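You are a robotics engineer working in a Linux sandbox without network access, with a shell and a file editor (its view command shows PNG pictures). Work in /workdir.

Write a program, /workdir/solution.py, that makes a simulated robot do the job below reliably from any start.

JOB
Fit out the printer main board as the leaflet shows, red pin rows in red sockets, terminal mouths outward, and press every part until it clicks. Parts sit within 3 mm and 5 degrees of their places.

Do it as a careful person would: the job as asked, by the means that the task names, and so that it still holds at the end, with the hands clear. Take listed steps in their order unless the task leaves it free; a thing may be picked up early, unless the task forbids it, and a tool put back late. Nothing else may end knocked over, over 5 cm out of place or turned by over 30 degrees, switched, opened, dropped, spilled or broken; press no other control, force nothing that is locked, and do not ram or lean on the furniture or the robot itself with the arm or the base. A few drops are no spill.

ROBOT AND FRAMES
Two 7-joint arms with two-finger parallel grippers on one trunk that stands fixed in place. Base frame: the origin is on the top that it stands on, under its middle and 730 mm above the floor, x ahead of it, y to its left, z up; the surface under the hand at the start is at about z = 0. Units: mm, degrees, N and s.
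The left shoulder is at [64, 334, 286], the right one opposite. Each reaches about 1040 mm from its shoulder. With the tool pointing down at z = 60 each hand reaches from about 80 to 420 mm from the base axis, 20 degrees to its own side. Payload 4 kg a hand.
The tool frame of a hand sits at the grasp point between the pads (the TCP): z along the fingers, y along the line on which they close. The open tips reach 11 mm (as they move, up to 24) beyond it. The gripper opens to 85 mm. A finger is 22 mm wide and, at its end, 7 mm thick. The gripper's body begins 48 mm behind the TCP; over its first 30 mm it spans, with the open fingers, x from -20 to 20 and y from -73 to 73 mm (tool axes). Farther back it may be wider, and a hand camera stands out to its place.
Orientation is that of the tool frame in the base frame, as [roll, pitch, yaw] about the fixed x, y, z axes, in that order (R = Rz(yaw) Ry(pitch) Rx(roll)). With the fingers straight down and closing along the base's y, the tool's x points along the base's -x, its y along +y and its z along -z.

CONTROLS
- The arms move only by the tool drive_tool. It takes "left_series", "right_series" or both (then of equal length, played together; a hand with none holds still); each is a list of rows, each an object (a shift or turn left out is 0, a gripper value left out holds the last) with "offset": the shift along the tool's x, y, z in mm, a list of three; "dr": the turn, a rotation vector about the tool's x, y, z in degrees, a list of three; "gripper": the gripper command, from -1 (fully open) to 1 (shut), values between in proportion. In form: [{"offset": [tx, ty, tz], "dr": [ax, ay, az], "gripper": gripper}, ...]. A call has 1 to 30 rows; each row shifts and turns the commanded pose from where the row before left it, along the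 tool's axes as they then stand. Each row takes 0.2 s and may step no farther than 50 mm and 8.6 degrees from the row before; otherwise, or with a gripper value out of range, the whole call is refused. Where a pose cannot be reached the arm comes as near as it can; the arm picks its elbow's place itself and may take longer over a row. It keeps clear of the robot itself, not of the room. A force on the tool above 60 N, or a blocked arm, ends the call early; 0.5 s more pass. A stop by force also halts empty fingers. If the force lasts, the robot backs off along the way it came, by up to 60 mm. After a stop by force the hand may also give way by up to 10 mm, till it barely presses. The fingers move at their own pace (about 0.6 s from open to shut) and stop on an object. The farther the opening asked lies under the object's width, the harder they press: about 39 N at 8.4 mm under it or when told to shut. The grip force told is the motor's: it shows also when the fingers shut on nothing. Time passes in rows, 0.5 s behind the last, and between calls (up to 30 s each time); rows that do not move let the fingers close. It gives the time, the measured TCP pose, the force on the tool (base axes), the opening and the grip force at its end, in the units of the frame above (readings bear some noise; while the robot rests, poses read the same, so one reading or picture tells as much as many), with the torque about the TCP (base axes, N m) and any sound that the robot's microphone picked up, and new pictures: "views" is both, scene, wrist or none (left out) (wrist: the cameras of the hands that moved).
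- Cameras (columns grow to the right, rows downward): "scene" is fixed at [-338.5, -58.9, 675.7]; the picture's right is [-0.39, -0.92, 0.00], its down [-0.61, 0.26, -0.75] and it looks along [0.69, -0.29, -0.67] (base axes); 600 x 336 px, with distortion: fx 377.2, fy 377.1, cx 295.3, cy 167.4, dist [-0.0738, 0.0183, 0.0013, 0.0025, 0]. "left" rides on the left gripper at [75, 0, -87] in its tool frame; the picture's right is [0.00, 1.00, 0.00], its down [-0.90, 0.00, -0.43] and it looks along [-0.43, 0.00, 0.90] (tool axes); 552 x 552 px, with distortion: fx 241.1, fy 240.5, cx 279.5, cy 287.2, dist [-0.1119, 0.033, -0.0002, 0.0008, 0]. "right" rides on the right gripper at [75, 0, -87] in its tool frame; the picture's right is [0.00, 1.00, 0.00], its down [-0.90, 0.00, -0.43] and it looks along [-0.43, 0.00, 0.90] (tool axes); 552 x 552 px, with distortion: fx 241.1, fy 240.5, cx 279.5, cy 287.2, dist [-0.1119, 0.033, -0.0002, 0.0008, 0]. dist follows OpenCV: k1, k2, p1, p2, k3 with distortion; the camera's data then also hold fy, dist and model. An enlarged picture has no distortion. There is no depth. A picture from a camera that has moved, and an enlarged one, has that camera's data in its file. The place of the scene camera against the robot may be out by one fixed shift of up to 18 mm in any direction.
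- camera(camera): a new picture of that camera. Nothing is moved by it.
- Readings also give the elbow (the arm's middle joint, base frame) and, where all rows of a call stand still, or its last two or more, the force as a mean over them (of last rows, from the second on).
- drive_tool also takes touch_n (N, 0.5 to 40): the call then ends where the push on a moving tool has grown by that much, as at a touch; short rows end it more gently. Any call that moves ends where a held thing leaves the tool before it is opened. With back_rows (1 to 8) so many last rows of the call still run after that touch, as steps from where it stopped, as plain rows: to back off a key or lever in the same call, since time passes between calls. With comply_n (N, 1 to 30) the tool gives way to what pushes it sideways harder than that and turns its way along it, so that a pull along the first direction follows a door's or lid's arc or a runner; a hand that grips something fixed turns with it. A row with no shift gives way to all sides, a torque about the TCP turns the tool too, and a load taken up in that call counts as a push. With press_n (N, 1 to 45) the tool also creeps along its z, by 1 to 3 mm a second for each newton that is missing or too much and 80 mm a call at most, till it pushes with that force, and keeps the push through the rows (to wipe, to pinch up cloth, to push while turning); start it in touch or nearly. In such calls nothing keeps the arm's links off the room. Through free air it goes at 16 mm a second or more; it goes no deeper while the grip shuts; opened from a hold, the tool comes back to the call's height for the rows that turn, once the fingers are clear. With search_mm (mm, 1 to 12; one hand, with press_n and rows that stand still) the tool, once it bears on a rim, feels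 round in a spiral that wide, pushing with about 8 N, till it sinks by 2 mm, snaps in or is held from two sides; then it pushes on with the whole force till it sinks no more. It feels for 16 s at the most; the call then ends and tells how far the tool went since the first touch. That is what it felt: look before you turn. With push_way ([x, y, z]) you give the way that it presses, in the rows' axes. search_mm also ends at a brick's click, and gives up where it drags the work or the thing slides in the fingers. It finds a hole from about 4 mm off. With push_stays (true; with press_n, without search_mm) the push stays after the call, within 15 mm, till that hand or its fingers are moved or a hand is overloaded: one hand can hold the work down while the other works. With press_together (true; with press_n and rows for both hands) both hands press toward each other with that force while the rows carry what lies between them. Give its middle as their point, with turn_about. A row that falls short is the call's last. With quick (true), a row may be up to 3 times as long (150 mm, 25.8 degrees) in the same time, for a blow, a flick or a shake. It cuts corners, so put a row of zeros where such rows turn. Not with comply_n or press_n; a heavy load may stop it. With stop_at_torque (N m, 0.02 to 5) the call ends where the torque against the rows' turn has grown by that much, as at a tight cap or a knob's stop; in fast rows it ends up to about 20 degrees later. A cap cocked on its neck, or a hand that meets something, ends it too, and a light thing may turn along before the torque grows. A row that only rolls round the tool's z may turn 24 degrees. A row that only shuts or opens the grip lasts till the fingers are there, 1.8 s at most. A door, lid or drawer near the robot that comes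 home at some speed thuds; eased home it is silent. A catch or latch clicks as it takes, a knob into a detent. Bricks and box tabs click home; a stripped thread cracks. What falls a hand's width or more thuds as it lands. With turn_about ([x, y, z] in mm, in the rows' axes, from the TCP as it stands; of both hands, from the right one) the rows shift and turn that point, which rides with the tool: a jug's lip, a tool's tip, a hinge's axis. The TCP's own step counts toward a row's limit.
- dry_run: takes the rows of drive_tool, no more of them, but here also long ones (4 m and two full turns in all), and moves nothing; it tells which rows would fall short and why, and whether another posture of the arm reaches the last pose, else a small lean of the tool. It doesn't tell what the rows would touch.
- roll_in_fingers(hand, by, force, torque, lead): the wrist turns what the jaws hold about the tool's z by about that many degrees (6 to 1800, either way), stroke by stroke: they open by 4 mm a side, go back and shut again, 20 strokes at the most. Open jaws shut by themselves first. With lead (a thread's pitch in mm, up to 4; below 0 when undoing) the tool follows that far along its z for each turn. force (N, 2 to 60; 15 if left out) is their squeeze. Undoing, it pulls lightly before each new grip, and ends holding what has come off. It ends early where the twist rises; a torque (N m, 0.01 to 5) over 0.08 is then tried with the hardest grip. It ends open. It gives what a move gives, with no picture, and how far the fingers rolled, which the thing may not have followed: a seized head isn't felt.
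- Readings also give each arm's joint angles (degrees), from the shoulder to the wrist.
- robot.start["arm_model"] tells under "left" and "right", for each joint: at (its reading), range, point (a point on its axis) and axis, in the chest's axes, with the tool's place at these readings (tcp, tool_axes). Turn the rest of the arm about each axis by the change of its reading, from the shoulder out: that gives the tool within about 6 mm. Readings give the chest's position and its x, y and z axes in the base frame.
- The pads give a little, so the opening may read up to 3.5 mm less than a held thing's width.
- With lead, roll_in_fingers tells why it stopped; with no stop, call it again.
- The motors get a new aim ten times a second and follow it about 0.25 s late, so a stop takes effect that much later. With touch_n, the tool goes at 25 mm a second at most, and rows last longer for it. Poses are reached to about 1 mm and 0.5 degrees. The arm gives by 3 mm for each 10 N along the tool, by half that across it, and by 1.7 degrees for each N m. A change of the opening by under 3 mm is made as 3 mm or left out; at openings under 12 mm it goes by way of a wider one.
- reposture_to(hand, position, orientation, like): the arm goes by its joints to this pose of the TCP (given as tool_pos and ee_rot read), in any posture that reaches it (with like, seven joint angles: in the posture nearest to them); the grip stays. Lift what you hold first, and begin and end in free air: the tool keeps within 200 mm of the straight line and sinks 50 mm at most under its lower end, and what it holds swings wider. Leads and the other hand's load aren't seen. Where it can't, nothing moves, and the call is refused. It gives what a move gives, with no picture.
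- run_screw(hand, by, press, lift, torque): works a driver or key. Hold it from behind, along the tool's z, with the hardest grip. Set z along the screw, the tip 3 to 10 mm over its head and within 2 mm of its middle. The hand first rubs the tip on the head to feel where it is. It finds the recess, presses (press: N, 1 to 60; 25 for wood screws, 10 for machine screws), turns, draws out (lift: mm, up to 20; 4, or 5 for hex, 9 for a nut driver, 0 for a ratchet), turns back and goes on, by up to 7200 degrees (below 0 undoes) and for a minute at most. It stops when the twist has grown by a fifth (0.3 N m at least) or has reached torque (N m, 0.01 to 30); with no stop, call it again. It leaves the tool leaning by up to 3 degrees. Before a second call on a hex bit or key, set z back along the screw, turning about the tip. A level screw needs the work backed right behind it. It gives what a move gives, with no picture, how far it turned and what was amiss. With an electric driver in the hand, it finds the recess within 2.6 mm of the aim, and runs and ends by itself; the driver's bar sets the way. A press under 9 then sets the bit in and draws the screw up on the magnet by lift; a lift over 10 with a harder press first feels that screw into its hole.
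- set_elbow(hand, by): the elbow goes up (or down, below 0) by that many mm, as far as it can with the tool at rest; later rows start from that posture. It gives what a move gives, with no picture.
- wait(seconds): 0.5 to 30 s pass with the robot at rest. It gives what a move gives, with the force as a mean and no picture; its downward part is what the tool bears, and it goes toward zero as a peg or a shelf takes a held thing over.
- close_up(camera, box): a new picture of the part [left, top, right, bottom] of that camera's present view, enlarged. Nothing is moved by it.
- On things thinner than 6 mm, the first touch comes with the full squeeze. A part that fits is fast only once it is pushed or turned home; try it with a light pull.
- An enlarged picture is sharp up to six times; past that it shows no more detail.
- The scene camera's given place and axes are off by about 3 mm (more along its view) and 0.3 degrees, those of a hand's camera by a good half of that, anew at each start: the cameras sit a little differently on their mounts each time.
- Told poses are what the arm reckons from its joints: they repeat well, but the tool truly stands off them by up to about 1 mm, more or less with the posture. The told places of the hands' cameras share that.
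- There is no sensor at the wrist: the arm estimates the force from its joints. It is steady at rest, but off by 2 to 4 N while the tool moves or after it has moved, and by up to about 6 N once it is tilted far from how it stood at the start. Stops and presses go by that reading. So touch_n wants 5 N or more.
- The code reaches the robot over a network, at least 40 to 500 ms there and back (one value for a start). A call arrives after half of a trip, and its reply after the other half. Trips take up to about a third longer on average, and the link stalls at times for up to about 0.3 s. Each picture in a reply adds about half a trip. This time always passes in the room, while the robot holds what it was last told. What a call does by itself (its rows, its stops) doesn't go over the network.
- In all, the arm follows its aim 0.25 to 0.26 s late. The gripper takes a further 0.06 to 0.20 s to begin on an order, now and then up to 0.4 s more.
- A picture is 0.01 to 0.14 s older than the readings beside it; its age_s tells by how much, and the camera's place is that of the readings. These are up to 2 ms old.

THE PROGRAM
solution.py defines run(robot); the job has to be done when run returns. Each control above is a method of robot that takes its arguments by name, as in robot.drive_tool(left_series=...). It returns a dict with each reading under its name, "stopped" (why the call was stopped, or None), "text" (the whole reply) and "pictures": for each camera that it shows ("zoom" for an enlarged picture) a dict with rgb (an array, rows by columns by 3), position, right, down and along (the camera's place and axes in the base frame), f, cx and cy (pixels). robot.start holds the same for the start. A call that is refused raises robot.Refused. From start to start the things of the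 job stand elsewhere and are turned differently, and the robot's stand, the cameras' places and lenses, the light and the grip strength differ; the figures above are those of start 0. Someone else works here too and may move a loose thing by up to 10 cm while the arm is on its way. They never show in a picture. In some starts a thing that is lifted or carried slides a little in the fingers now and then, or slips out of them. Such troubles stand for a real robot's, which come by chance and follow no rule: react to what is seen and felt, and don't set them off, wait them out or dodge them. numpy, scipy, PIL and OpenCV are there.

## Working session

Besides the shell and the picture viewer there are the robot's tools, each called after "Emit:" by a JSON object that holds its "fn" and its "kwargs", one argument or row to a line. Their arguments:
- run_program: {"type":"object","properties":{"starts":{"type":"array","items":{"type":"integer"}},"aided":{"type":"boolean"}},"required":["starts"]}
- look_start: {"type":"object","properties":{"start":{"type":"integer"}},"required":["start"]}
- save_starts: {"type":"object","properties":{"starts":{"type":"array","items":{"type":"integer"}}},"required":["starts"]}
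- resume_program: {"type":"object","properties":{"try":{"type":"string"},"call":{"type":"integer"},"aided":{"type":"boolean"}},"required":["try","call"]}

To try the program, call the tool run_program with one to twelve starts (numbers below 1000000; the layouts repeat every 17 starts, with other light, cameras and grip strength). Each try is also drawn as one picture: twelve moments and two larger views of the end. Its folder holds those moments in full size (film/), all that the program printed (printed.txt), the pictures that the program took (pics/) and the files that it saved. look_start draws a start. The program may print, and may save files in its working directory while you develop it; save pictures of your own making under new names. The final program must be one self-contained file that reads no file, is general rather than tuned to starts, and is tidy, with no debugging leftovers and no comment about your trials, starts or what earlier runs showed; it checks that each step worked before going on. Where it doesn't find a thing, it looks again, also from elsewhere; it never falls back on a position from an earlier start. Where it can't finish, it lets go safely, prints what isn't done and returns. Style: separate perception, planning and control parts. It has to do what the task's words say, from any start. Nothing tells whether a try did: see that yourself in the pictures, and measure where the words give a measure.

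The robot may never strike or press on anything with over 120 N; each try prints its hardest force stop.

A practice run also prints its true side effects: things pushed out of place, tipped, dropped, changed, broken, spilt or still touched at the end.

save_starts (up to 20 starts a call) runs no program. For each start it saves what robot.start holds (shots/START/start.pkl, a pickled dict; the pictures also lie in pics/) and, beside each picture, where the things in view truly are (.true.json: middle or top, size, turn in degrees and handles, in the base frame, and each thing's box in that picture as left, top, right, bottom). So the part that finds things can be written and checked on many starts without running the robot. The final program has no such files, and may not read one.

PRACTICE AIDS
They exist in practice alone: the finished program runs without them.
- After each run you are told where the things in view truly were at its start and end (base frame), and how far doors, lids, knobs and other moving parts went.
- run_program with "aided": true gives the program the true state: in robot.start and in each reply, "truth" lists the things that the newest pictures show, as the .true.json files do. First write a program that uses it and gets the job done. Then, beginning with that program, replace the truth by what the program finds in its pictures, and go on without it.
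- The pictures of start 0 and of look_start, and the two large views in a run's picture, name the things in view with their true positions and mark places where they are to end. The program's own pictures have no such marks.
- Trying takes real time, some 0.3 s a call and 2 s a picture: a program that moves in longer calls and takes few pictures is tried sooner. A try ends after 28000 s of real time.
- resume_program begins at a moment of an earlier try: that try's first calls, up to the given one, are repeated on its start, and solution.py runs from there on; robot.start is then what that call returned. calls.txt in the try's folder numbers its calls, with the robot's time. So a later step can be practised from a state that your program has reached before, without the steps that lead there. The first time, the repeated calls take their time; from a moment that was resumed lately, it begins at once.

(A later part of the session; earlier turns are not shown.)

View /workdir/v/o.png

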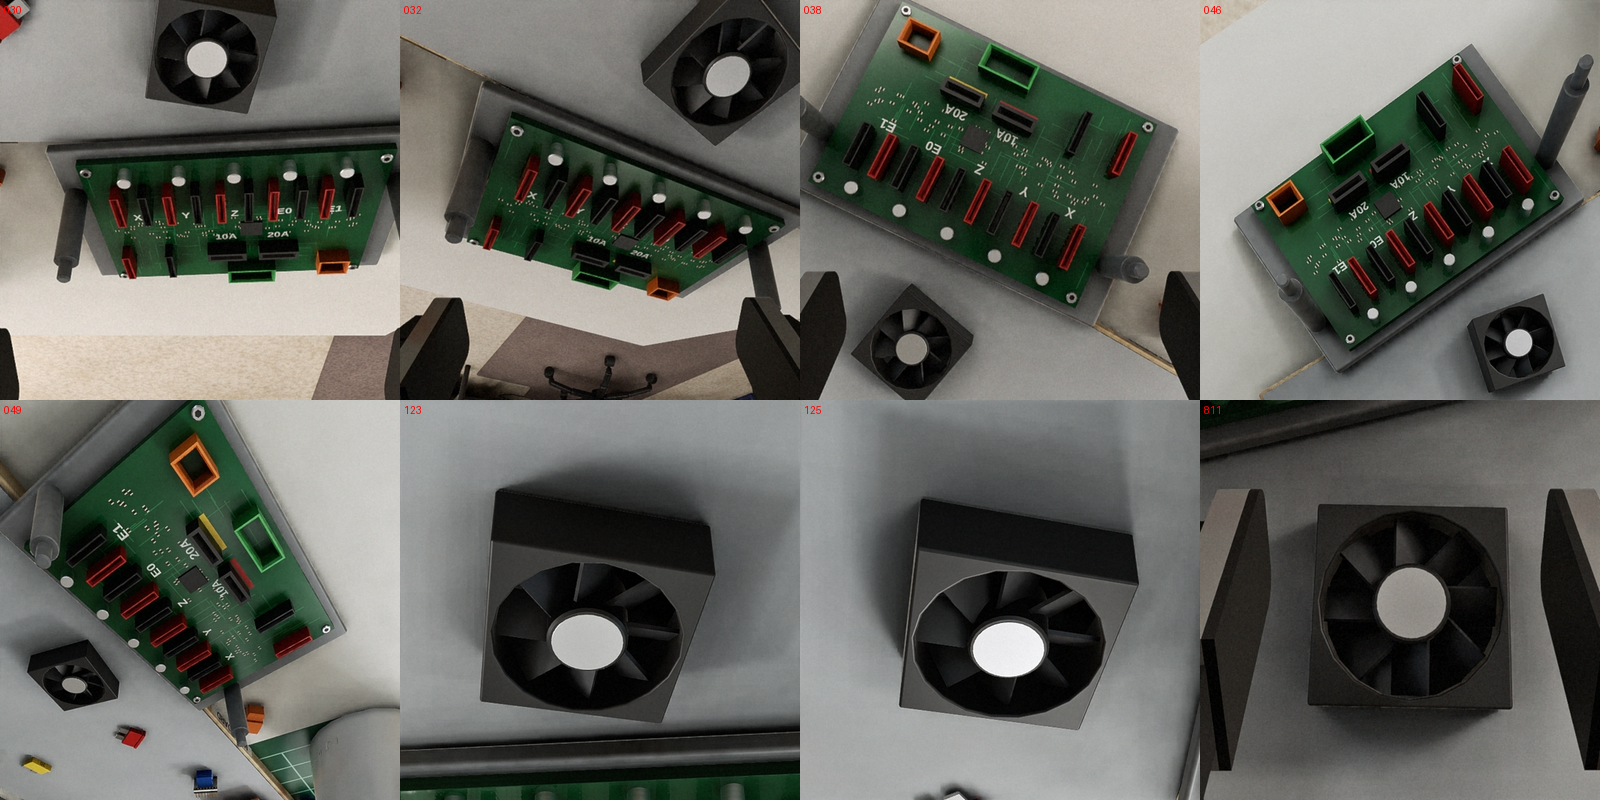

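```bash
cd /workdir; cmp solution.py dev/solution_048.py && echo same; ls src; wc -l src/*.py; cat src/27_find.py
```

```text
same
00_head.py
05_boxes.py
07_shape.py
10_robot.py
12_parts.py
20_view.py
25_fit.py
27_find.py
30_world.py
40_kin.py
45_motion.py
47_sight.py
50_grips.py
55_plan.py
60_arm.py
65_crew.py
70_scout.py
80_handler.py
90_job.py
    95 src/00_head.py
    88 src/05_boxes.py
    78 src/07_shape.py
    67 src/10_robot.py
   141 src/12_parts.py
   110 src/20_view.py
   306 src/25_fit.py
   329 src/27_find.py
   130 src/30_world.py
    70 src/40_kin.py
   192 src/45_motion.py
    61 src/47_sight.py
   184 src/50_grips.py
   395 src/55_plan.py
   180 src/60_arm.py
    86 src/65_crew.py
   167 src/70_scout.py
   336 src/80_handler.py
    94 src/90_job.py
  3109 total


class Sighting:
    """A thing of a kind at a fitted pose, judged by its colours and its edges."""

    def __init__(self, kind, fit, evidence, blockers=Boxes()):
        self.kind, self.pose, self.support = kind, fit.pose, fit.support
        scores, shares = np.array([e.verdict(fit.pose, blockers) for e in evidence]).T
        self.score = scores.sum()
        self.match = float(np.mean(shares[np.isfinite(shares)])) if np.isfinite(shares).any() else 0.0
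        self.merit = max(self.score, 1) * fit.support ** 1.5
        self.clear = True           # whether the side of its mouths, if it has any, has been told

    @property
    def credible(self):
        return self.match > 0.6 and self.support > 0.38

    @property
    def sure(self):
        return self.match > 0.65 and self.support > 0.56

    @property
    def as_expected(self):
        """Less proof is needed for a thing that is where it should be."""
        return self.support > 0.18 and self.match > 0.2 and self.match + self.support > 0.68


def votes_for_mouths(kind, T, view, blockers):
    """How much a view speaks for mouths on the front of a thing at the pose T."""
    points = apply(T, kind.front)
    sight = (points - view.eye).reshape(-1, 3)
    rgb, shown = view.sample(view.smooth, points)
    ranges = (view.fingers + blockers).entries(view.eye, unit(sight)).min(axis=1)
    shown &= (ranges > np.linalg.norm(sight, axis=1) - 0.8).reshape(2, -1)
    facing = T[:3, 1] @ unit(sight.mean(axis=0))
    if facing < 0.12 or shown.mean(axis=1).min() < 0.3:
        return 0
    within, beside = (np.median(chroma[some]) for chroma, some in zip(np.ptp(rgb, axis=2), shown))
    return 0 if beside < 0.13 else 2 if within < 0.45 * beside else -1 if within > 0.75 * beside and facing > 0.35 else 0


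def votes_for_way_round(kind, T, views, blockers):
    """By how many votes some views have a thing the way round that the pose T gives, and not reversed."""
    def votes(pose, view):
        if kind.front is not None:
            return votes_for_mouths(kind, pose, view, blockers)
        return Evidence(view, kind.shape, apply(T, kind.shape.middle)).verdict(pose, blockers)[0] / 50

    return 0 if kind.reverse is None else int(sum(votes(T, view) - votes(T @ kind.reverse, view) for view in views))


def recognise(kind, views, place, others=Boxes()):
    """The best sighting of a kind of thing near a place; other things are neither it nor see-through."""
    shape = kind.shape
    evidence = [Evidence(view, shape, place, others.grown(0.5)) for view in views]
    reaches = (min(shape.radius / 5, 5), min(shape.radius / 7, 3), 1.5, 1, 0.6, 0.4)

    def sighted(T):
        return Sighting(kind, Fit(shape, T, views, reaches, others), evidence)

    def best_of(poses, *earlier):
        return max([*map(sighted, poses), *earlier], key=lambda sighting: sighting.merit)

    best = best_of(rough_poses(kind, evidence, place))
    if best.match > 0.55 and not best.sure:
        best = best_of(resting_poses(kind, evidence, place), best)
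    for degrees in (25, 15):
        if best.match > 0.55 and best.support > 0.25 and not best.sure:
            middle = apply(best.pose, shape.middle)
            best = best_of([nudged(best.pose, np.append(np.zeros(3), np.radians(degrees) * axis), middle)
                            for axis in spread_directions(10)], best)
    best = best_of([best.pose @ twin for twin in kind.twins], best)
    votes = votes_for_way_round(kind, best.pose, views, others)
    best = sighted(best.pose @ kind.reverse) if votes < 0 else best
    best.clear = votes != 0 or kind.front is None
    return best


def track(kind, T, view, axes, sway, others, steps=None):
    """A thing as one view shows it near the pose T, from which it may have slid and turned in a plane.

    The plane's normal is the last of the axes. The sway is how far the thing is commonly off along each of them, by
    how many degrees it tips out of the plane, and by how many it turns in it. The more it is to have moved, the
    more proof that takes. A thing that cannot slide about is looked for only at some steps along the axes.
    """
    shape, middle = kind.shape, apply(T, kind.shape.middle)
    evidence = Evidence(view, shape, middle)

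    def sighted(start, millimetres, degrees):
        both = np.kron(np.eye(2), axes)
        prior = T, both @ weight_of(millimetres, (sway[3], sway[3], degrees)) @ both.T
        return Sighting(kind, Fit(shape, start, [view], (2.2, 1.3, 0.7, 0.4), others, prior), [evidence], others)

    def searched(degrees, spins):
        slides = np.array(list(itertools.product(*[np.linspace(-1, 1, 13)] * 2, spins)))
        R = Rotation.from_rotvec(np.outer(slides[:, 2] * min(9 / shape.radius, 0.6), axes[:, 2])).as_matrix()
        places = middle + 9 * slides[:, :2] @ axes[:, :2].T
        scores = scored([evidence], [evidence.blurred(0.9)], R @ T[:3, :3], places)
        i = np.argmax(scores - 0.1 * np.abs(scores.max()) * np.sum(slides ** 2, axis=1))
        return sighted(frame(R[i]) @ moved(T, places[i] @ R[i] - middle), (4, 4, sway[2]), degrees)

    if steps is not None:
        return max((sighted(moved(T, axes @ step), sway[:3], sway[4]) for step in steps),
                   key=lambda sighting: sighting.support * sighting.match)
    near = sighted(T, sway[:3], sway[4])
    still = np.linalg.norm(apply(near.pose, shape.middle) - middle) < 1.2
    if still and near.sure:
        return near
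    doubt = 1.5 if still else 1.0
    options = [(near, 1), (searched(sway[4], [0]), doubt), (searched(20, np.linspace(-1, 1, 11)), 1.4 * doubt)]
    return max((option for option in options if option[0] is near or option[0].credible),
               key=lambda option: option[0].merit / option[1])[0]


def find_shifted(kind, T, views, riders):
    """A large flat thing, with some boxes that ride on it, which has slid and turned from the pose T, maybe onto another level."""
    shape = kind.shape
    evidence = [Evidence(view, shape, apply(T, shape.middle)) for view in views]

    def best_near(T, reach, step, degrees):
        steps = np.arange(-reach, reach + step / 2, step)
        grid = np.array(list(itertools.product(steps, steps, np.linspace(-degrees, degrees, 13))))
        R, places = turns(2, np.radians(grid[:, 2])) @ T[:3, :3], apply(T, shape.middle) + grid * (1, 1, 0)
        i = np.argmax(scored(evidence, [e.blurred(0.85 * step) for e in evidence], R, places))
        return frame(R[i], places[i] - R[i] @ shape.middle)

    starts = [T] + [frame(aligning(T[:3, 2], Z) @ T[:3, :3], (*T[:2, 3], level)) for level in (0, WORK_BOARD_SIZE[2])]
    poses = [best_near(best_near(start, reach, 6, 24), 7.2, 1.2, 5) for start in starts for reach in (36, 120)]
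    return max((Sighting(kind, Fit(shape, T, views, (3, 2, 1, 0.6, 0.4), riders.at(T)), evidence, riders.at(T)) for T in poses),
               key=lambda sighting: sighting.merit)


def lined_up(shape, T, view, reach, others=Boxes()):
    """The pose T, shifted across a view to where the shape's colours fit best."""
    middle = apply(T, shape.middle)
    evidence = Evidence(view, shape, middle, others)
    steps = np.linspace(-reach, reach, 21)
    shifts = np.array(list(itertools.product(steps, steps))) @ aligning(Z, middle - view.eye)[:, :2].T
    scores = evidence.scores(evidence.blurred(reach / 8), np.tile(T[:3, :3], (len(shifts), 1, 1)), middle + shifts)
    return moved(T, shifts[np.argmax(scores)])


def calibrate(views, T):
    """From views of the main board by one hand, that camera's mount error and the board's pose."""
    shape, error = BOARD.shape, np.eye(4)
    for reach in (8, 3):
        fits = [Fit(shape, lined_up(shape, T, view, reach), [view], (3, 2, 1, 0.6, 0.4),
                    prior=(T, weight_of(5, (1, 1, 2)))) for view in views]
        error = mount_error(shape, views, fits)
        for view in views:
            view.correct(error)
        joint = Fit(shape, T, views, (3, 1.5, 0.8, 0.4))
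        T = joint.pose
    return error, joint


# ======================================================================
# Perception: the bench as a whole
# ======================================================================

def find_work_board(views):
    """The pose whose outline follows the work board's wooden rim best, and the share of it that does."""
    length, width, height = WORK_BOARD_SIZE
    u, v = np.meshgrid(np.arange(-80, 800.0), np.arange(-300, 330.0))
    total, count = np.zeros(u.shape, np.float32), np.zeros(u.shape, np.float32)
    for view in views:
        red, green, blue = np.moveaxis(view.smooth, -1, 0)
        warmth = (red - blue) / (red + green + blue + 0.1)
        warmth = np.maximum(warmth, np.median(warmth[green > 0.5]) - 0.01)
        rim = np.minimum(cv2.morphologyEx(warmth, cv2.MORPH_TOPHAT, np.ones((11, 11))) / 0.04, 1)
        values, shown = view.sample(rim, on_bench(u, v, height - 1))
        shown &= ~view.sample(view.covered(view.arms), on_bench(u, v, height))[0]
        total, count = total + values * shown, count + shown
    rim = total / np.maximum(count, 1)
    along, across = np.linspace(-0.5, 0.5, 60) * length, np.linspace(-0.5, 0.5, 40) * width
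    outline = np.array([(x, side * width / 2) for x in along for side in (-1, 1)]
                       + [(side * length / 2, y) for y in across for side in (-1, 1)])
    best = np.array([350, 10, 0.0])
    for blur, reach, degrees in ((2.5, np.arange(-120, 121, 4), np.arange(-20, 20.1, 1)),
                                 (1.2, np.arange(-5, 5.1, 0.5), np.arange(-1, 1.01, 0.1))):
        picture, found = cv2.GaussianBlur(rim, (0, 0), blur), []
        middles = best[:2] + np.array(list(itertools.product(reach, reach)))
        for yaw in best[2] + degrees:
            cells = middles[:, None] + outline @ turn(Z, yaw)[:2, :2].T - (u[0, 0], v[0, 0])
            votes = cv2.remap(picture, cells.astype(np.float32), None, cv2.INTER_LINEAR).mean(axis=1)
            found.append((votes.max(), *middles[votes.argmax()], yaw))
        share, *best = max(found)
        best = np.array(best)
    return BENCH @ frame(turn(Z, best[2]), (*best[:2], 0)), share


def details(view, blur):
    """A view's pattern at a scale, without its colours and broad shades; nothing where the arms show."""
    grey = view.smooth.mean(axis=2)
    detail = cv2.GaussianBlur(grey, (0, 0), blur) - cv2.GaussianBlur(grey, (0, 0), 3 * blur)
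    return np.tanh(detail / 0.03) * ~view.covered(view.arms.grown(3))


def on_leaflet(xs, step):
    """Columns of points on the leaflet's sheet, in the frame of its foot."""
    return xs[:, None, None] * X + np.arange(15, LEAFLET_SIZE[1], step)[:, None] * (turn(X, -LEAFLET_LEAN) @ Z)


def find_leaflet(views):
    """The middle of the leaflet's foot as a pose, and how well two views agree on it.

    They agree on the sheet's sloping plane, and its two lowest drawings lie evenly about its middle.
    """
    def agreement(pictures, T, xs, step):
        points = apply(T, on_leaflet(xs, step))
        return np.prod([np.multiply(*view.sample(picture, points)) for view, picture in zip(views, pictures)], axis=0)

    best = (150.0, 0.0)
    for blur, step, shifts, degrees in ((4, 12, np.arange(-130, 151, 6), np.arange(-36, 37, 2)),
                                        (1.5, 6, np.arange(-8, 8.1, 1), np.arange(-2, 2.1, 0.25))):
        pictures, xs = [details(view, blur) for view in views], np.arange(-260, 261, step)
        best = max(itertools.product(best[0] + shifts, best[1] + degrees),
                   key=lambda at: agreement(pictures, BENCH @ frame(turn(Z, at[1]), (380, at[0], 0)), xs, step).sum())
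    T, xs = BENCH @ frame(turn(Z, best[1]), (380, best[0], 0)), np.arange(-450, 451, 2)
    foot_row = agreement(pictures, T, xs, 2)[:, :36].mean(axis=1)
    drawings = np.exp(-((np.abs(xs) - LEAFLET_SIZE[0] / 4) / 50) ** 4)
    fits = np.convolve(foot_row, drawings / drawings.sum(), "same")
    return T @ shift(xs[fits.argmax()]), fits.max()


def along_foot(T, views):
    """The leaflet's pose T, moved onto the line where its white margin meets the bench."""
    whiteness = [np.where(view.covered(view.arms.grown(3)), np.nan, view.smooth.min(axis=2)) for view in views]
    line = np.linspace(-0.48, 0.48, 100)[:, None] * LEAFLET_SIZE[0] * X + Z

    def contrast(pose):
        steps = []
        for view, picture in zip(views, whiteness):
            (before, behind), shown = view.sample(picture, apply(pose, line + [[-1.5 * Y], [1.5 * Y]]))
            steps.append((behind - before)[shown.all(axis=0)])
        return np.nansum(np.clip(np.concatenate(steps), 0, 0.3))

    return max((T @ frame(turn(Z, degrees), back * Y) for degrees in np.arange(-6, 6.1, 0.3) for back in range(-8, 17)), key=contrast)


def leaflet_boxes(T):
    width, height = LEAFLET_SIZE
    sheet = Boxes.spanning([(-width / 2 - 8, width / 2 + 8, -2.5, 40, -2, height + 5)])
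    return (sheet.at(frame(turn(X, -LEAFLET_LEAN))) + Boxes.spanning([(-width / 2 - 12, width / 2 + 12, 130, 200, 0, 220)])).at(T)


class LeafletWatch:
    """Follows the leaflet in a fixed camera's views, by the pattern that it has shown in them."""

    def __init__(self, T, view):
        self.pose, self.sheet = T, on_leaflet(np.linspace(-0.48, 0.48, 40) * LEAFLET_SIZE[0], 10).reshape(-1, 3)
        self.patterns = {blur: np.zeros(len(self.sheet)) for blur in (1, 2.5)}
        self.learn(view)

    def learn(self, view):
        """Fill in the pattern where the arms have hidden it so far."""
        for blur, pattern in self.patterns.items():
            seen = np.multiply(*view.sample(details(view, blur), apply(self.pose, self.sheet)))
            np.copyto(pattern, seen, where=pattern == 0)

    def best(self, view, blur, T, reach, degrees):
        """The pose, within a reach and a turn from T, at which a view agrees best with the pattern, and how well."""
        picture, pattern, found = details(view, blur), self.patterns[blur], []
        steps = np.unique(np.linspace(-reach, reach, 25))
        shifts = np.array([(x, y, 0) for x in steps for y in steps])
        for spin in np.unique(np.linspace(-degrees, degrees, 9)):
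            turned = T @ frame(turn(Z, spin))
            seen = np.multiply(*view.sample(picture, apply(turned, self.sheet) + shifts[:, None]))
            scores = seen @ pattern / np.sqrt(((seen != 0) @ pattern ** 2) * (seen ** 2 @ (pattern != 0)) + 50 ** 2)
            found.append((moved(turned, shifts[scores.argmax()]), scores.max()))
        return max(found, key=lambda option: option[1])

    def has_moved(self, view):
        """Whether a view shows the leaflet in another place, which is then noted."""
        T, before = self.best(view, 1, self.pose, 0, 0)
        if before > 0.6 or np.mean(self.patterns[1] != 0) < 0.25:
            self.learn(view)
            return False
        for blur, reach, degrees in ((2.5, 120, 24), (1, 12, 4), (1, 3, 1)):
            T, agreement = self.best(view, blur, T, reach, degrees)
        if agreement < max(0.6, before + 0.2):
            return False
        self.pose = T
        return True


class Lead:
    """A patch of colour that no known thing accounts for."""

    def __init__(self, colour, place, area, purity):
        self.colour, self.place, self.area = colour, place, area
        self.strength = area * purity


LEAST_AREA = {NAVY: 25, RED: 14, YELLOW: 40, LIME: 50, ORANGE: 50, BLACK: 450}


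def find_leads(view, known, colour):
    """The patches of a colour in a view that lie on the bench and outside the known boxes."""
    like, chroma, leads = likeness(view.smooth, colour), np.ptp(view.smooth, axis=2), []
    if colour == NAVY:
        like = np.maximum(like, likeness(view.smooth, BLUE))
    mask = ((like > 0.6) & ~view.covered(view.arms + known)).astype(np.uint8)
    if colour in (BLACK, LIME):
        mask = cv2.morphologyEx(mask, cv2.MORPH_OPEN, np.ones((5, 5)))
    count, labels, sizes, centres = cv2.connectedComponentsWithStats(mask)
    purity = np.maximum(0.12 - chroma, 0) if colour == BLACK else chroma
    purities = np.bincount(labels.ravel(), purity.ravel() ** 2, count) / np.maximum(sizes[:, cv2.CC_STAT_AREA], 1)
    for pixels, centre, purity in zip(sizes[1:, cv2.CC_STAT_AREA], centres[1:], purities[1:]):
        place = view.on_level(centre, 16)
        area = pixels / view.scale(place) ** 2
        u, v, _ = apply(inverse(BENCH), place)
        if area > LEAST_AREA[colour] and -150 < u < 780 and -330 < v < WALL_CLEAR_TO:
            leads.append(Lead(colour, place, area, purity))
    return leads


def densest_place(red):
    """The middle of the densest group of red patches, which the main board's sockets make."""
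    if not red:
        return None
    places, areas = np.array([lead.place for lead in red]), np.array([lead.area for lead in red])
    near = np.linalg.norm(places[:, None] - places, axis=2) < 65
    group = near[np.argmax(near @ areas)]
    return np.average(places[group], axis=0, weights=areas[group])
```

```bash
cd /workdir; cat src/70_scout.py; cat src/12_parts.py
```

```text
# ======================================================================
# Control: looking for things
# ======================================================================

BENCH_PLACES = [on_bench(u, v, 15) for v, way in ((120, 1), (-110, -1)) for u in range(110, 700, 170)[::way]]


class Scout:
    """Takes the cameras round and keeps the world up to date."""

    def __init__(self, crew):
        self.crew, self.world = crew, crew.world
        self.astray = []            # things that are not where they were last seen

    def from_station(self, hand, station, targets, radius):
        arm = self.crew.arms[hand]
        T = frame(pointing_down(225), on_bench(*station, SURVEY_HEIGHT + 10))
        postures, _ = arm.reach.postures(T, self.crew.obstacles(arm) + self.world.unexplored, arm.posture)
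        if not len(postures):
            raise Setback("there is no posture for a view from above")
        self.crew.travel(arm, postures[0])
        return [self.crew.picture(arm, on_bench(*target), radius) for target in targets]

    def overview(self, aside):
        """Four pictures of the whole bench from above, a pair of the leaflet, and one of the scene."""
        views = self.from_station("right", aside + (540, -10), [(540, -40, 10), (330, -40, 10)], 220)
        pair = self.from_station("left", aside + (360, 100), [(380, 220, 100)], 290)
        scene = self.crew.scene()
        pair += self.from_station("left", aside + (250, 70), [(380, 220, 100)], 290)
        views += self.from_station("left", aside + (190, -10), [(150, -40, 10), (380, -40, 10)], 220)
        return views, pair, scene

    def find_fixtures(self, views, pair, scene):
        """Find the leaflet and the work board in an overview, with the cameras as they are known by now."""
        for view in views + pair:
            view.correct(self.crew.arms[view.hand].mount_error)
        leaflet, agreement = find_leaflet(pair)
        work_board, share = find_work_board(views)
        if agreement < 0.3 or share < 0.2:
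            raise Setback("the leaflet or the work board does not show")
        self.crew.watch = LeafletWatch(along_foot(leaflet, views + pair), scene)
        self.world.leaflet = leaflet_boxes(self.crew.watch.pose)
        self.world.put(self.world.the(WORK_BOARD) or Thing(WORK_BOARD, work_board), work_board)

    def leads(self, views, colour, closely=False):
        """Patches of a colour that nothing known accounts for; those on top of the large things count only if asked."""
        things = (self.world.lookalikes([colour, GREEN] if colour == LIME else [colour]) if closely
                  else self.world.solids(self.world.the(WORK_BOARD)))
        return [lead for view in views for lead in find_leads(view, cell_boxes() + self.world.leaflet + things.grown(3), colour)]

    def calibrate(self, arm, place):
        """Find the main board near a place, and from it how the arm's camera sits on its mount."""
        views, board, arm.mount_error = [], self.world.the(BOARD), np.eye(4)
        for distance, slant in ((220, 25), (260, 35), (190, 40), (220, 10), (200, 30), (240, 20)):
            views.append(self.crew.look(place, 95, distance, views, [arm], slant))
            if len(views) >= 4:
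                error, fit = calibrate(views, (board or recognise(BOARD, views, place)).pose)
                if fit.support > 0.28:
                    arm.mount_error = error
                    self.world.put(board or Thing(BOARD, fit.pose), self.world.settled(BOARD, fit.pose))
                    return
        raise Setback("the main board is not where it seemed to be")

    def begin(self, aside):
        """Get to know the bench and both cameras, and find the parts; the first views are taken aside by so much."""
        views, pair, scene = self.overview(np.array(aside))
        self.find_fixtures(views, pair, scene)
        place = densest_place(self.leads(views, RED))
        if place is None:
            raise Setback("the main board does not show")
        self.world.unexplored = Boxes.spanning([(-900, 900, -900, 900, 0, 75)])
        self.calibrate(self.crew.arms["left"], place)
        self.world.unexplored = Boxes.spanning([(-900, 900, -900, 900, 0, LOOSE_THINGS_TOP)])
        self.calibrate(self.crew.arms["right"], self.world.the(BOARD).middle - 10 * Z)
        self.find_fixtures(views, pair, scene)
        self.follow_leads(views)

    def examine(self, place, kinds, closely=False):
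        """Look at a place from several sides, and note the part of one of these kinds that is there, if any."""
        views, large, normal = [], BRIDGE in kinds, None
        others = (self.world.lookalikes([mark for kind in kinds for mark in kind.marks]) if closely
                  else self.world.solids(self.world.the(WORK_BOARD)))
        while len(views) < 4:
            try:
                views.append(self.crew.look(place, 105 if large else 38, 220 if large else 165, views, normal=normal))
            except Setback:
                break
            if len(views) < 2:
                continue
            best = max((recognise(kind, views, place, others) for kind in kinds), key=lambda sighting: sighting.merit)
            if best.credible and (len(views) == 4 or best.clear and (best.sure or len(views) == 3)):
                self.world.put(Thing(best.kind, best.pose), self.world.settled(best.kind, best.pose))
                return True
            if best.match < 0.45 or best.support < 0.07 * len(views):
                break
            place, normal = apply(best.pose, best.kind.shape.middle), None if best.clear else best.pose[:3, 1]
        return False

    def follow_leads(self, views, closely=False, in_vain=()):
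        """Examine what shows in some views until no part is missing; gives the leads that came to nothing."""
        def kinds_for(lead):
            return [kind for kind in CUES[lead.colour]
                    if kind in self.world.missing() and (kind is BRIDGE) == (lead.colour == ORANGE and lead.area > 900)]

        in_vain, most = list(in_vain), len(in_vain) + 3 * len(views)
        while self.world.missing() and len(in_vain) < most:
            tries = {colour: sum(old.colour == colour for old in in_vain) for colour in CUES if self.world.missing() & set(CUES[colour])}
            leads = (lead for colour in sorted(tries, key=tries.get)
                     for lead in sorted(self.leads(views, colour, closely), key=lambda lead: -lead.strength)
                     if kinds_for(lead) and all(old.colour != colour or np.linalg.norm(old.place - lead.place) > 12 for old in in_vain))
            lead = next(leads, None)
            if lead is None:
                break
            if not self.examine(lead.place, kinds_for(lead), closely):
                in_vain.append(lead)
        return in_vain

    def search(self, kind, places, slant):
        """Look over one place after another until no part of a kind is missing."""
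        in_vain = []
        for place in places:
            if kind in self.world.missing():
                with contextlib.suppress(Setback):
                    in_vain = self.follow_leads([self.crew.look(place, 160, 280, slant=slant)], True, in_vain)

    def find_part(self, part):
        """Look for a part where it went astray, and around there."""
        place = np.append(part.middle[:2], min(part.middle[2], 30))
        self.search(part.kind, [place], 10)
        if part.kind in self.world.missing():
            self.examine(place, [part.kind], True)
        self.search(part.kind, sorted(BENCH_PLACES, key=lambda other: np.linalg.norm(other - place))[:4], 15)

    def find_board(self):
        """Find the main board anew, with all that is fitted on it."""
        board, views = self.world.the(BOARD), []
        for distance in (300, 260, 230):
            views.append(self.crew.look(board.middle, 190, distance, views, slant=15))
        riders = sum((thing.solid for thing in self.world.things if thing.seat), Boxes()).at(inverse(board.pose))
        seen = find_shifted(BOARD, board.pose, views, riders)
        if not seen.as_expected:
            seen = recognise(BOARD, views, board.middle)
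        if not seen.as_expected:
            raise Setback("the main board does not show", board)
        self.world.put(board, self.world.settled(BOARD, seen.pose))

    def note_astray(self, things):
        for thing in dict.fromkeys(things):
            if thing in self.world.loose():
                self.world.things.remove(thing)
            self.astray.append(thing)

    def provide(self, kind):
        """Find again what has gone astray, and tell whether a loose part of a kind could be found."""
        while self.astray:
            thing = self.astray.pop(0)
            if thing not in self.world.things:
                self.find_part(thing)
            else:
                self.find_board()
        for slant in (10, 35):
            if not self.world.loose(kind):
                self.search(kind, BENCH_PLACES, slant)
        self.crew.mind_leaflet()
        return bool(self.world.loose(kind))
# ======================================================================
# What is known beforehand: the kit and the leaflet's steps
# ======================================================================

ANY_WAY = np.array([aligning(Z, way) @ turn(Z, spin) for way in spread_directions(130) for spin in range(0, 360, 18)])
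UPRIGHT = np.array([turn(Z, spin) for spin in range(0, 360, 4)])


class Kind:
    """A kind of thing: how it looks, the room it takes, the sides (their normals) it can lie on, and unsteady ones.

    Its origin is in the middle of its underside. Its body may be gripped, its pins may not. It looks much the
    same when turned about z by a multiple of the period; twins are the other poses that it can be mistaken in, and
    the reverse is one that only its markings tell apart. If these are mouths, its front holds some points in them
    and as many beside them. Finger tips press it home on the middle of its top, unless it has other press points.
    """

    def __init__(self, name, shape, body, pins=(), marks=(), period=360, twins=(), rests=(Z,), ways=ANY_WAY,
                 press_points=None, reverse=None, front=None, unsteady=()):
        self.name, self.shape, self.marks = name, shape, marks
        self.body, self.solid = Boxes.spanning(body), Boxes.spanning(list(body) + list(pins))
        self.alike = [turn(Z, angle) for angle in range(0, 360, period)]
        self.twins, self.reverse, self.front = twins, reverse, front
        self.rests, self.unsteady, self.ways = rests, unsteady, ways
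        self.press_points = press_points or [shape.high * Z]


def span(length, width, z0, z1, x=0.0, y=0.0):
    return x - length / 2, x + length / 2, y - width / 2, y + width / 2, z0, z1


def half_turn(axis, z=0.0):
    return shift(z=z) @ frame(turn(axis, 180)) @ shift(z=-z)


def pin_rows(apart):
    """The two rows of pins under a module, the red one toward -x."""
    pieces = []
    for colour, x in ((RED, -apart / 2), (BLACK, apart / 2)):
        pieces += [(colour, *span(2.4, 20.25, 6, 8.5, x)), (colour, *span(2.4, 20.25, 10.1, 10.2, x))]
        pieces += [(GOLD, *span(0.64, 0.64, 0, 11.45, x, (i - 3.5) * 2.54)) for i in range(8)]
    return pieces


def fuse(name, colour):
    pieces = [(colour, *span(18.4, 3.8, 6.6, 16.6)), (colour, *span(18.8, 5.2, 16.6, 18.9))]
    pieces += [(GREY, *span(5.35, 0.6, 0, 6.6, x)) for x in (-4.62, 4.62)]
    return Kind(name, Shape(pieces), [span(18.9, 4.2, 6.6, 16.6), span(19, 5.4, 16.6, 19)], [span(14.6, 0.7, 0, 6.6)],
                (colour,), 180, [half_turn(X, 12.75)], [turn(X, 86.6) @ Z, turn(X, -86.6) @ Z], unsteady=[-Z])


def terminal(name, colour, ways):
    """A terminal block, its mouths toward -y."""
    length, places = ways * 5.08 + 3.66, (np.arange(ways) - (ways - 1) / 2) * 5.08
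    pieces = [(colour, *span(length, 12.65, 6.85, 20.5)), (colour, *span(length - 1.7, 9, 0.7, 6.85)),
              (colour, *span(length - 3.5, 7.2, -0.2, 0.7))]
    mouths = [(BLACK, *span(3.2, 0.2, 10.8, 15.5, x, -6.33)) for x in places]
    screws = [(GREY, *span(3, 3, 20.5, 21, x)) for x in places]
    front = np.array([[(x + aside, -6.33, z) for x in places for aside in np.linspace(-1, 1, 4) for z in heights]
                      for heights in (np.linspace(11.6, 14.7, 5), (8.2, 9, 17.4, 18.2, 19))])
    return Kind(name, Shape(pieces + mouths, screws), [span(length - 1.7, 9, 0, 7), span(length + 0.2, 13, 7, 21)],
                marks=(colour,), period=180, rests=[Z, Y, -Y, X, -X, -Z], reverse=half_turn(Z), front=front)


def pocket_rim(outer, inner, z0, z1, x=0.0, y=0.0):
    """The four walls between an outer and an inner length and width."""
    (a, b), (da, db) = np.add(outer, inner) / 4, np.subtract(outer, inner) / 2
    return [wall for side in (-1, 1)
            for wall in (span(da, outer[1], z0, z1, x + side * a, y), span(outer[0], db, z0, z1, x, y + side * b))]


DRIVER = Kind("stepper driver",
              Shape(pin_rows(12.7) + [(WHITE, *span(15.1, 20.25, 8.5, 10.1)), (BLUE, *span(9.1, 12.95, 10.1, 22))]),
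              [span(15.24, 20.32, 6, 10.1), span(9.1, 13, 10.1, 22)], [span(13.4, 18.5, 0, 11.5)],
              (BLUE, RED), rests=[Z, turn(Y, 104.4) @ Z, turn(Y, -104.4) @ Z, turn(X, 107.1) @ Z, turn(X, -107.1) @ Z, -Z],
              reverse=half_turn(Z))
RADIO = Kind("radio module",
             Shape(pin_rows(22.86) + [(NAVY, *span(25.7, 33.75, 8.5, 10.1)), (GREY, *span(13.9, 16.9, 10.1, 13.15, y=-0.5))]),
             [span(25.4, 20.32, 6, 8.5), span(25.7, 34, 8.5, 10.1), span(14, 18, 10.1, 13.2)], [span(23.5, 18.5, 0, 11.5)],
             (NAVY,), rests=[Z, turn(Y, 82.6) @ Z, turn(Y, -82.6) @ Z, -Z], reverse=half_turn(Z))
RED_FUSE, YELLOW_FUSE = fuse("red fuse", RED), fuse("yellow fuse", YELLOW)
GREEN_TERMINAL, ORANGE_TERMINAL = terminal("green terminal", LIME, 4), terminal("orange terminal", ORANGE, 2)
BRIDGE = Kind("fan bridge",
              Shape([(ORANGE, *piece) for piece in [span(164, 47.9, 0, 4.8)] + pocket_rim((46.9, 46.9), (42, 42), 4.8, 9)],
                    [(GREY, *span(28, 28, -0.02, 4.82))], spacing=2),
              [span(164, 48, 0, 5)] + pocket_rim((47, 47), (41, 41), 5, 9), [], (ORANGE,), 180, ways=UPRIGHT,
              press_points=[(-55, 0, 5), (55, 0, 5)])
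FAN = Kind("fan", Shape([(BLACK, *span(39.8, 39.8, 0, 13.7))], [(WHITE, *span(12, 12, 13, 13.75))], spacing=1.5),
           [span(40, 40, 0, 14)], [], (BLACK,), 90, rests=[Z, X, -X, Y, -Y, -Z], reverse=half_turn(X, 6.85))

DRIVER_PLACES = [(x, 24) for x in (-48, -24, 0, 24, 48)]
RADIO_PLACE, FUSE_PLACES, GREEN_PLACE, ORANGE_PLACE = (-47, -26), [(-5, -19), (22, -19)], (8, -40), (52, -34)
POSTS = [(-75.5, 24), (75.5, 24)]


def main_board():
    sockets = [(colour, *span(4.1, 21.7, 10, 18.5, x + side * apart / 2, y))
               for (x, y), apart in [(place, 12.7) for place in DRIVER_PLACES] + [(RADIO_PLACE, 22.86)]
               for colour, side in ((RED, -1), (BLACK, 1))]
    sockets += [(BLACK, *span(20.5, 6.8, 10, 18, *place)) for place in FUSE_PLACES]
    headers = [(LIME, *span(26.2, 12.85, 10, 18, *GREEN_PLACE)), (ORANGE, *span(16.1, 12.85, 10, 18, *ORANGE_PLACE))]
    walls = pocket_rim((26.2, 12.85), (23, 9.7), 10, 18, *GREEN_PLACE) + [headers[1][1:]]
    stripes = [(colour, *span(20.3, 2.8, 10, 10.1, x, y - 5.3)) for colour, (x, y) in zip((RED, YELLOW), FUSE_PLACES)]
    posts = [span(*size, *place) for place in POSTS for size in ((12, 12, 6, 43), (6.2, 6.2, 43, 53))]
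    base, card, capacitors = span(164, 108, 0, 6), span(138, 98, 6, 10), span(104, 7, 10, 17.5, y=43)
    shape = Shape(sockets + headers + stripes + [(GREEN, *card)], [(GREY, *piece) for piece in posts + [base]], 1.5, 1500)
    return Kind("main board", shape, [piece[1:] for piece in sockets] + walls + posts + [base, card, capacitors],
                marks=(RED,), ways=UPRIGHT)


BOARD = main_board()
LEAFLET_SIZE, LEAFLET_LEAN = (420, 306), 30
WORK_BOARD_SIZE = (520, 220, 12)
WORK_BOARD_PIECES = [span(*WORK_BOARD_SIZE[:2], 0, 12)] + [span(10, 58, 12, 21.5, x, -70) for x in (-211, -121)]
FUSE_STANDS = [span(21.6, 7.8, 12, 19.5, x, 69.3) for x in (129, 184)]
WORK_BOARD = Kind("work board", Shape([(GREY, *piece) for piece in WORK_BOARD_PIECES], spacing=20), WORK_BOARD_PIECES + FUSE_STANDS)


class Seat:
    """Where a kind of part goes on its carrier, how deep it sinks in, and the turns that are all the same.

    The tool may slant from the part's axis by so many degrees as it puts the part in. A part that meets the seat's
    mouth sinks in under a push of so many newtons. A tight seat has a neighbour toward -x that leaves just room for a pad.
    """

    def __init__(self, kind, carrier, place, depth, period=360, slant=30, entry=13, tight=False):
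        self.kind, self.carrier, self.depth, self.slant, self.entry, self.tight = kind, carrier, depth, slant, entry, tight
        self.poses = [frame(turn(Z, angle), place) for angle in range(0, 360, period)]


STEPS = ([Seat(DRIVER, BOARD, (*place, 12.5), 6) for place in DRIVER_PLACES]
         + [Seat(RADIO, BOARD, (*RADIO_PLACE, 12.5), 6, entry=46)]
         + [Seat(RED_FUSE, BOARD, (*FUSE_PLACES[0], 11.4), 6.6, 180, 55, 29),
            Seat(YELLOW_FUSE, BOARD, (*FUSE_PLACES[1], 11.4), 6.6, 180, 55, 29, tight=True)]
         + [Seat(GREEN_TERMINAL, BOARD, (*GREEN_PLACE, 11.1), 6.9), Seat(ORANGE_TERMINAL, BOARD, (*ORANGE_PLACE, 11.1), 6.9),
            Seat(BRIDGE, BOARD, (0, 24, 43), 10, 180), Seat(FAN, BRIDGE, (0, 0, 5), 4, 90)])
KIT = [seat.kind for seat in STEPS]
CUES = {NAVY: [DRIVER, RADIO], ORANGE: [BRIDGE, ORANGE_TERMINAL], YELLOW: [YELLOW_FUSE], LIME: [GREEN_TERMINAL],
        BLACK: [FAN], RED: [RED_FUSE, DRIVER, RADIO]}
```

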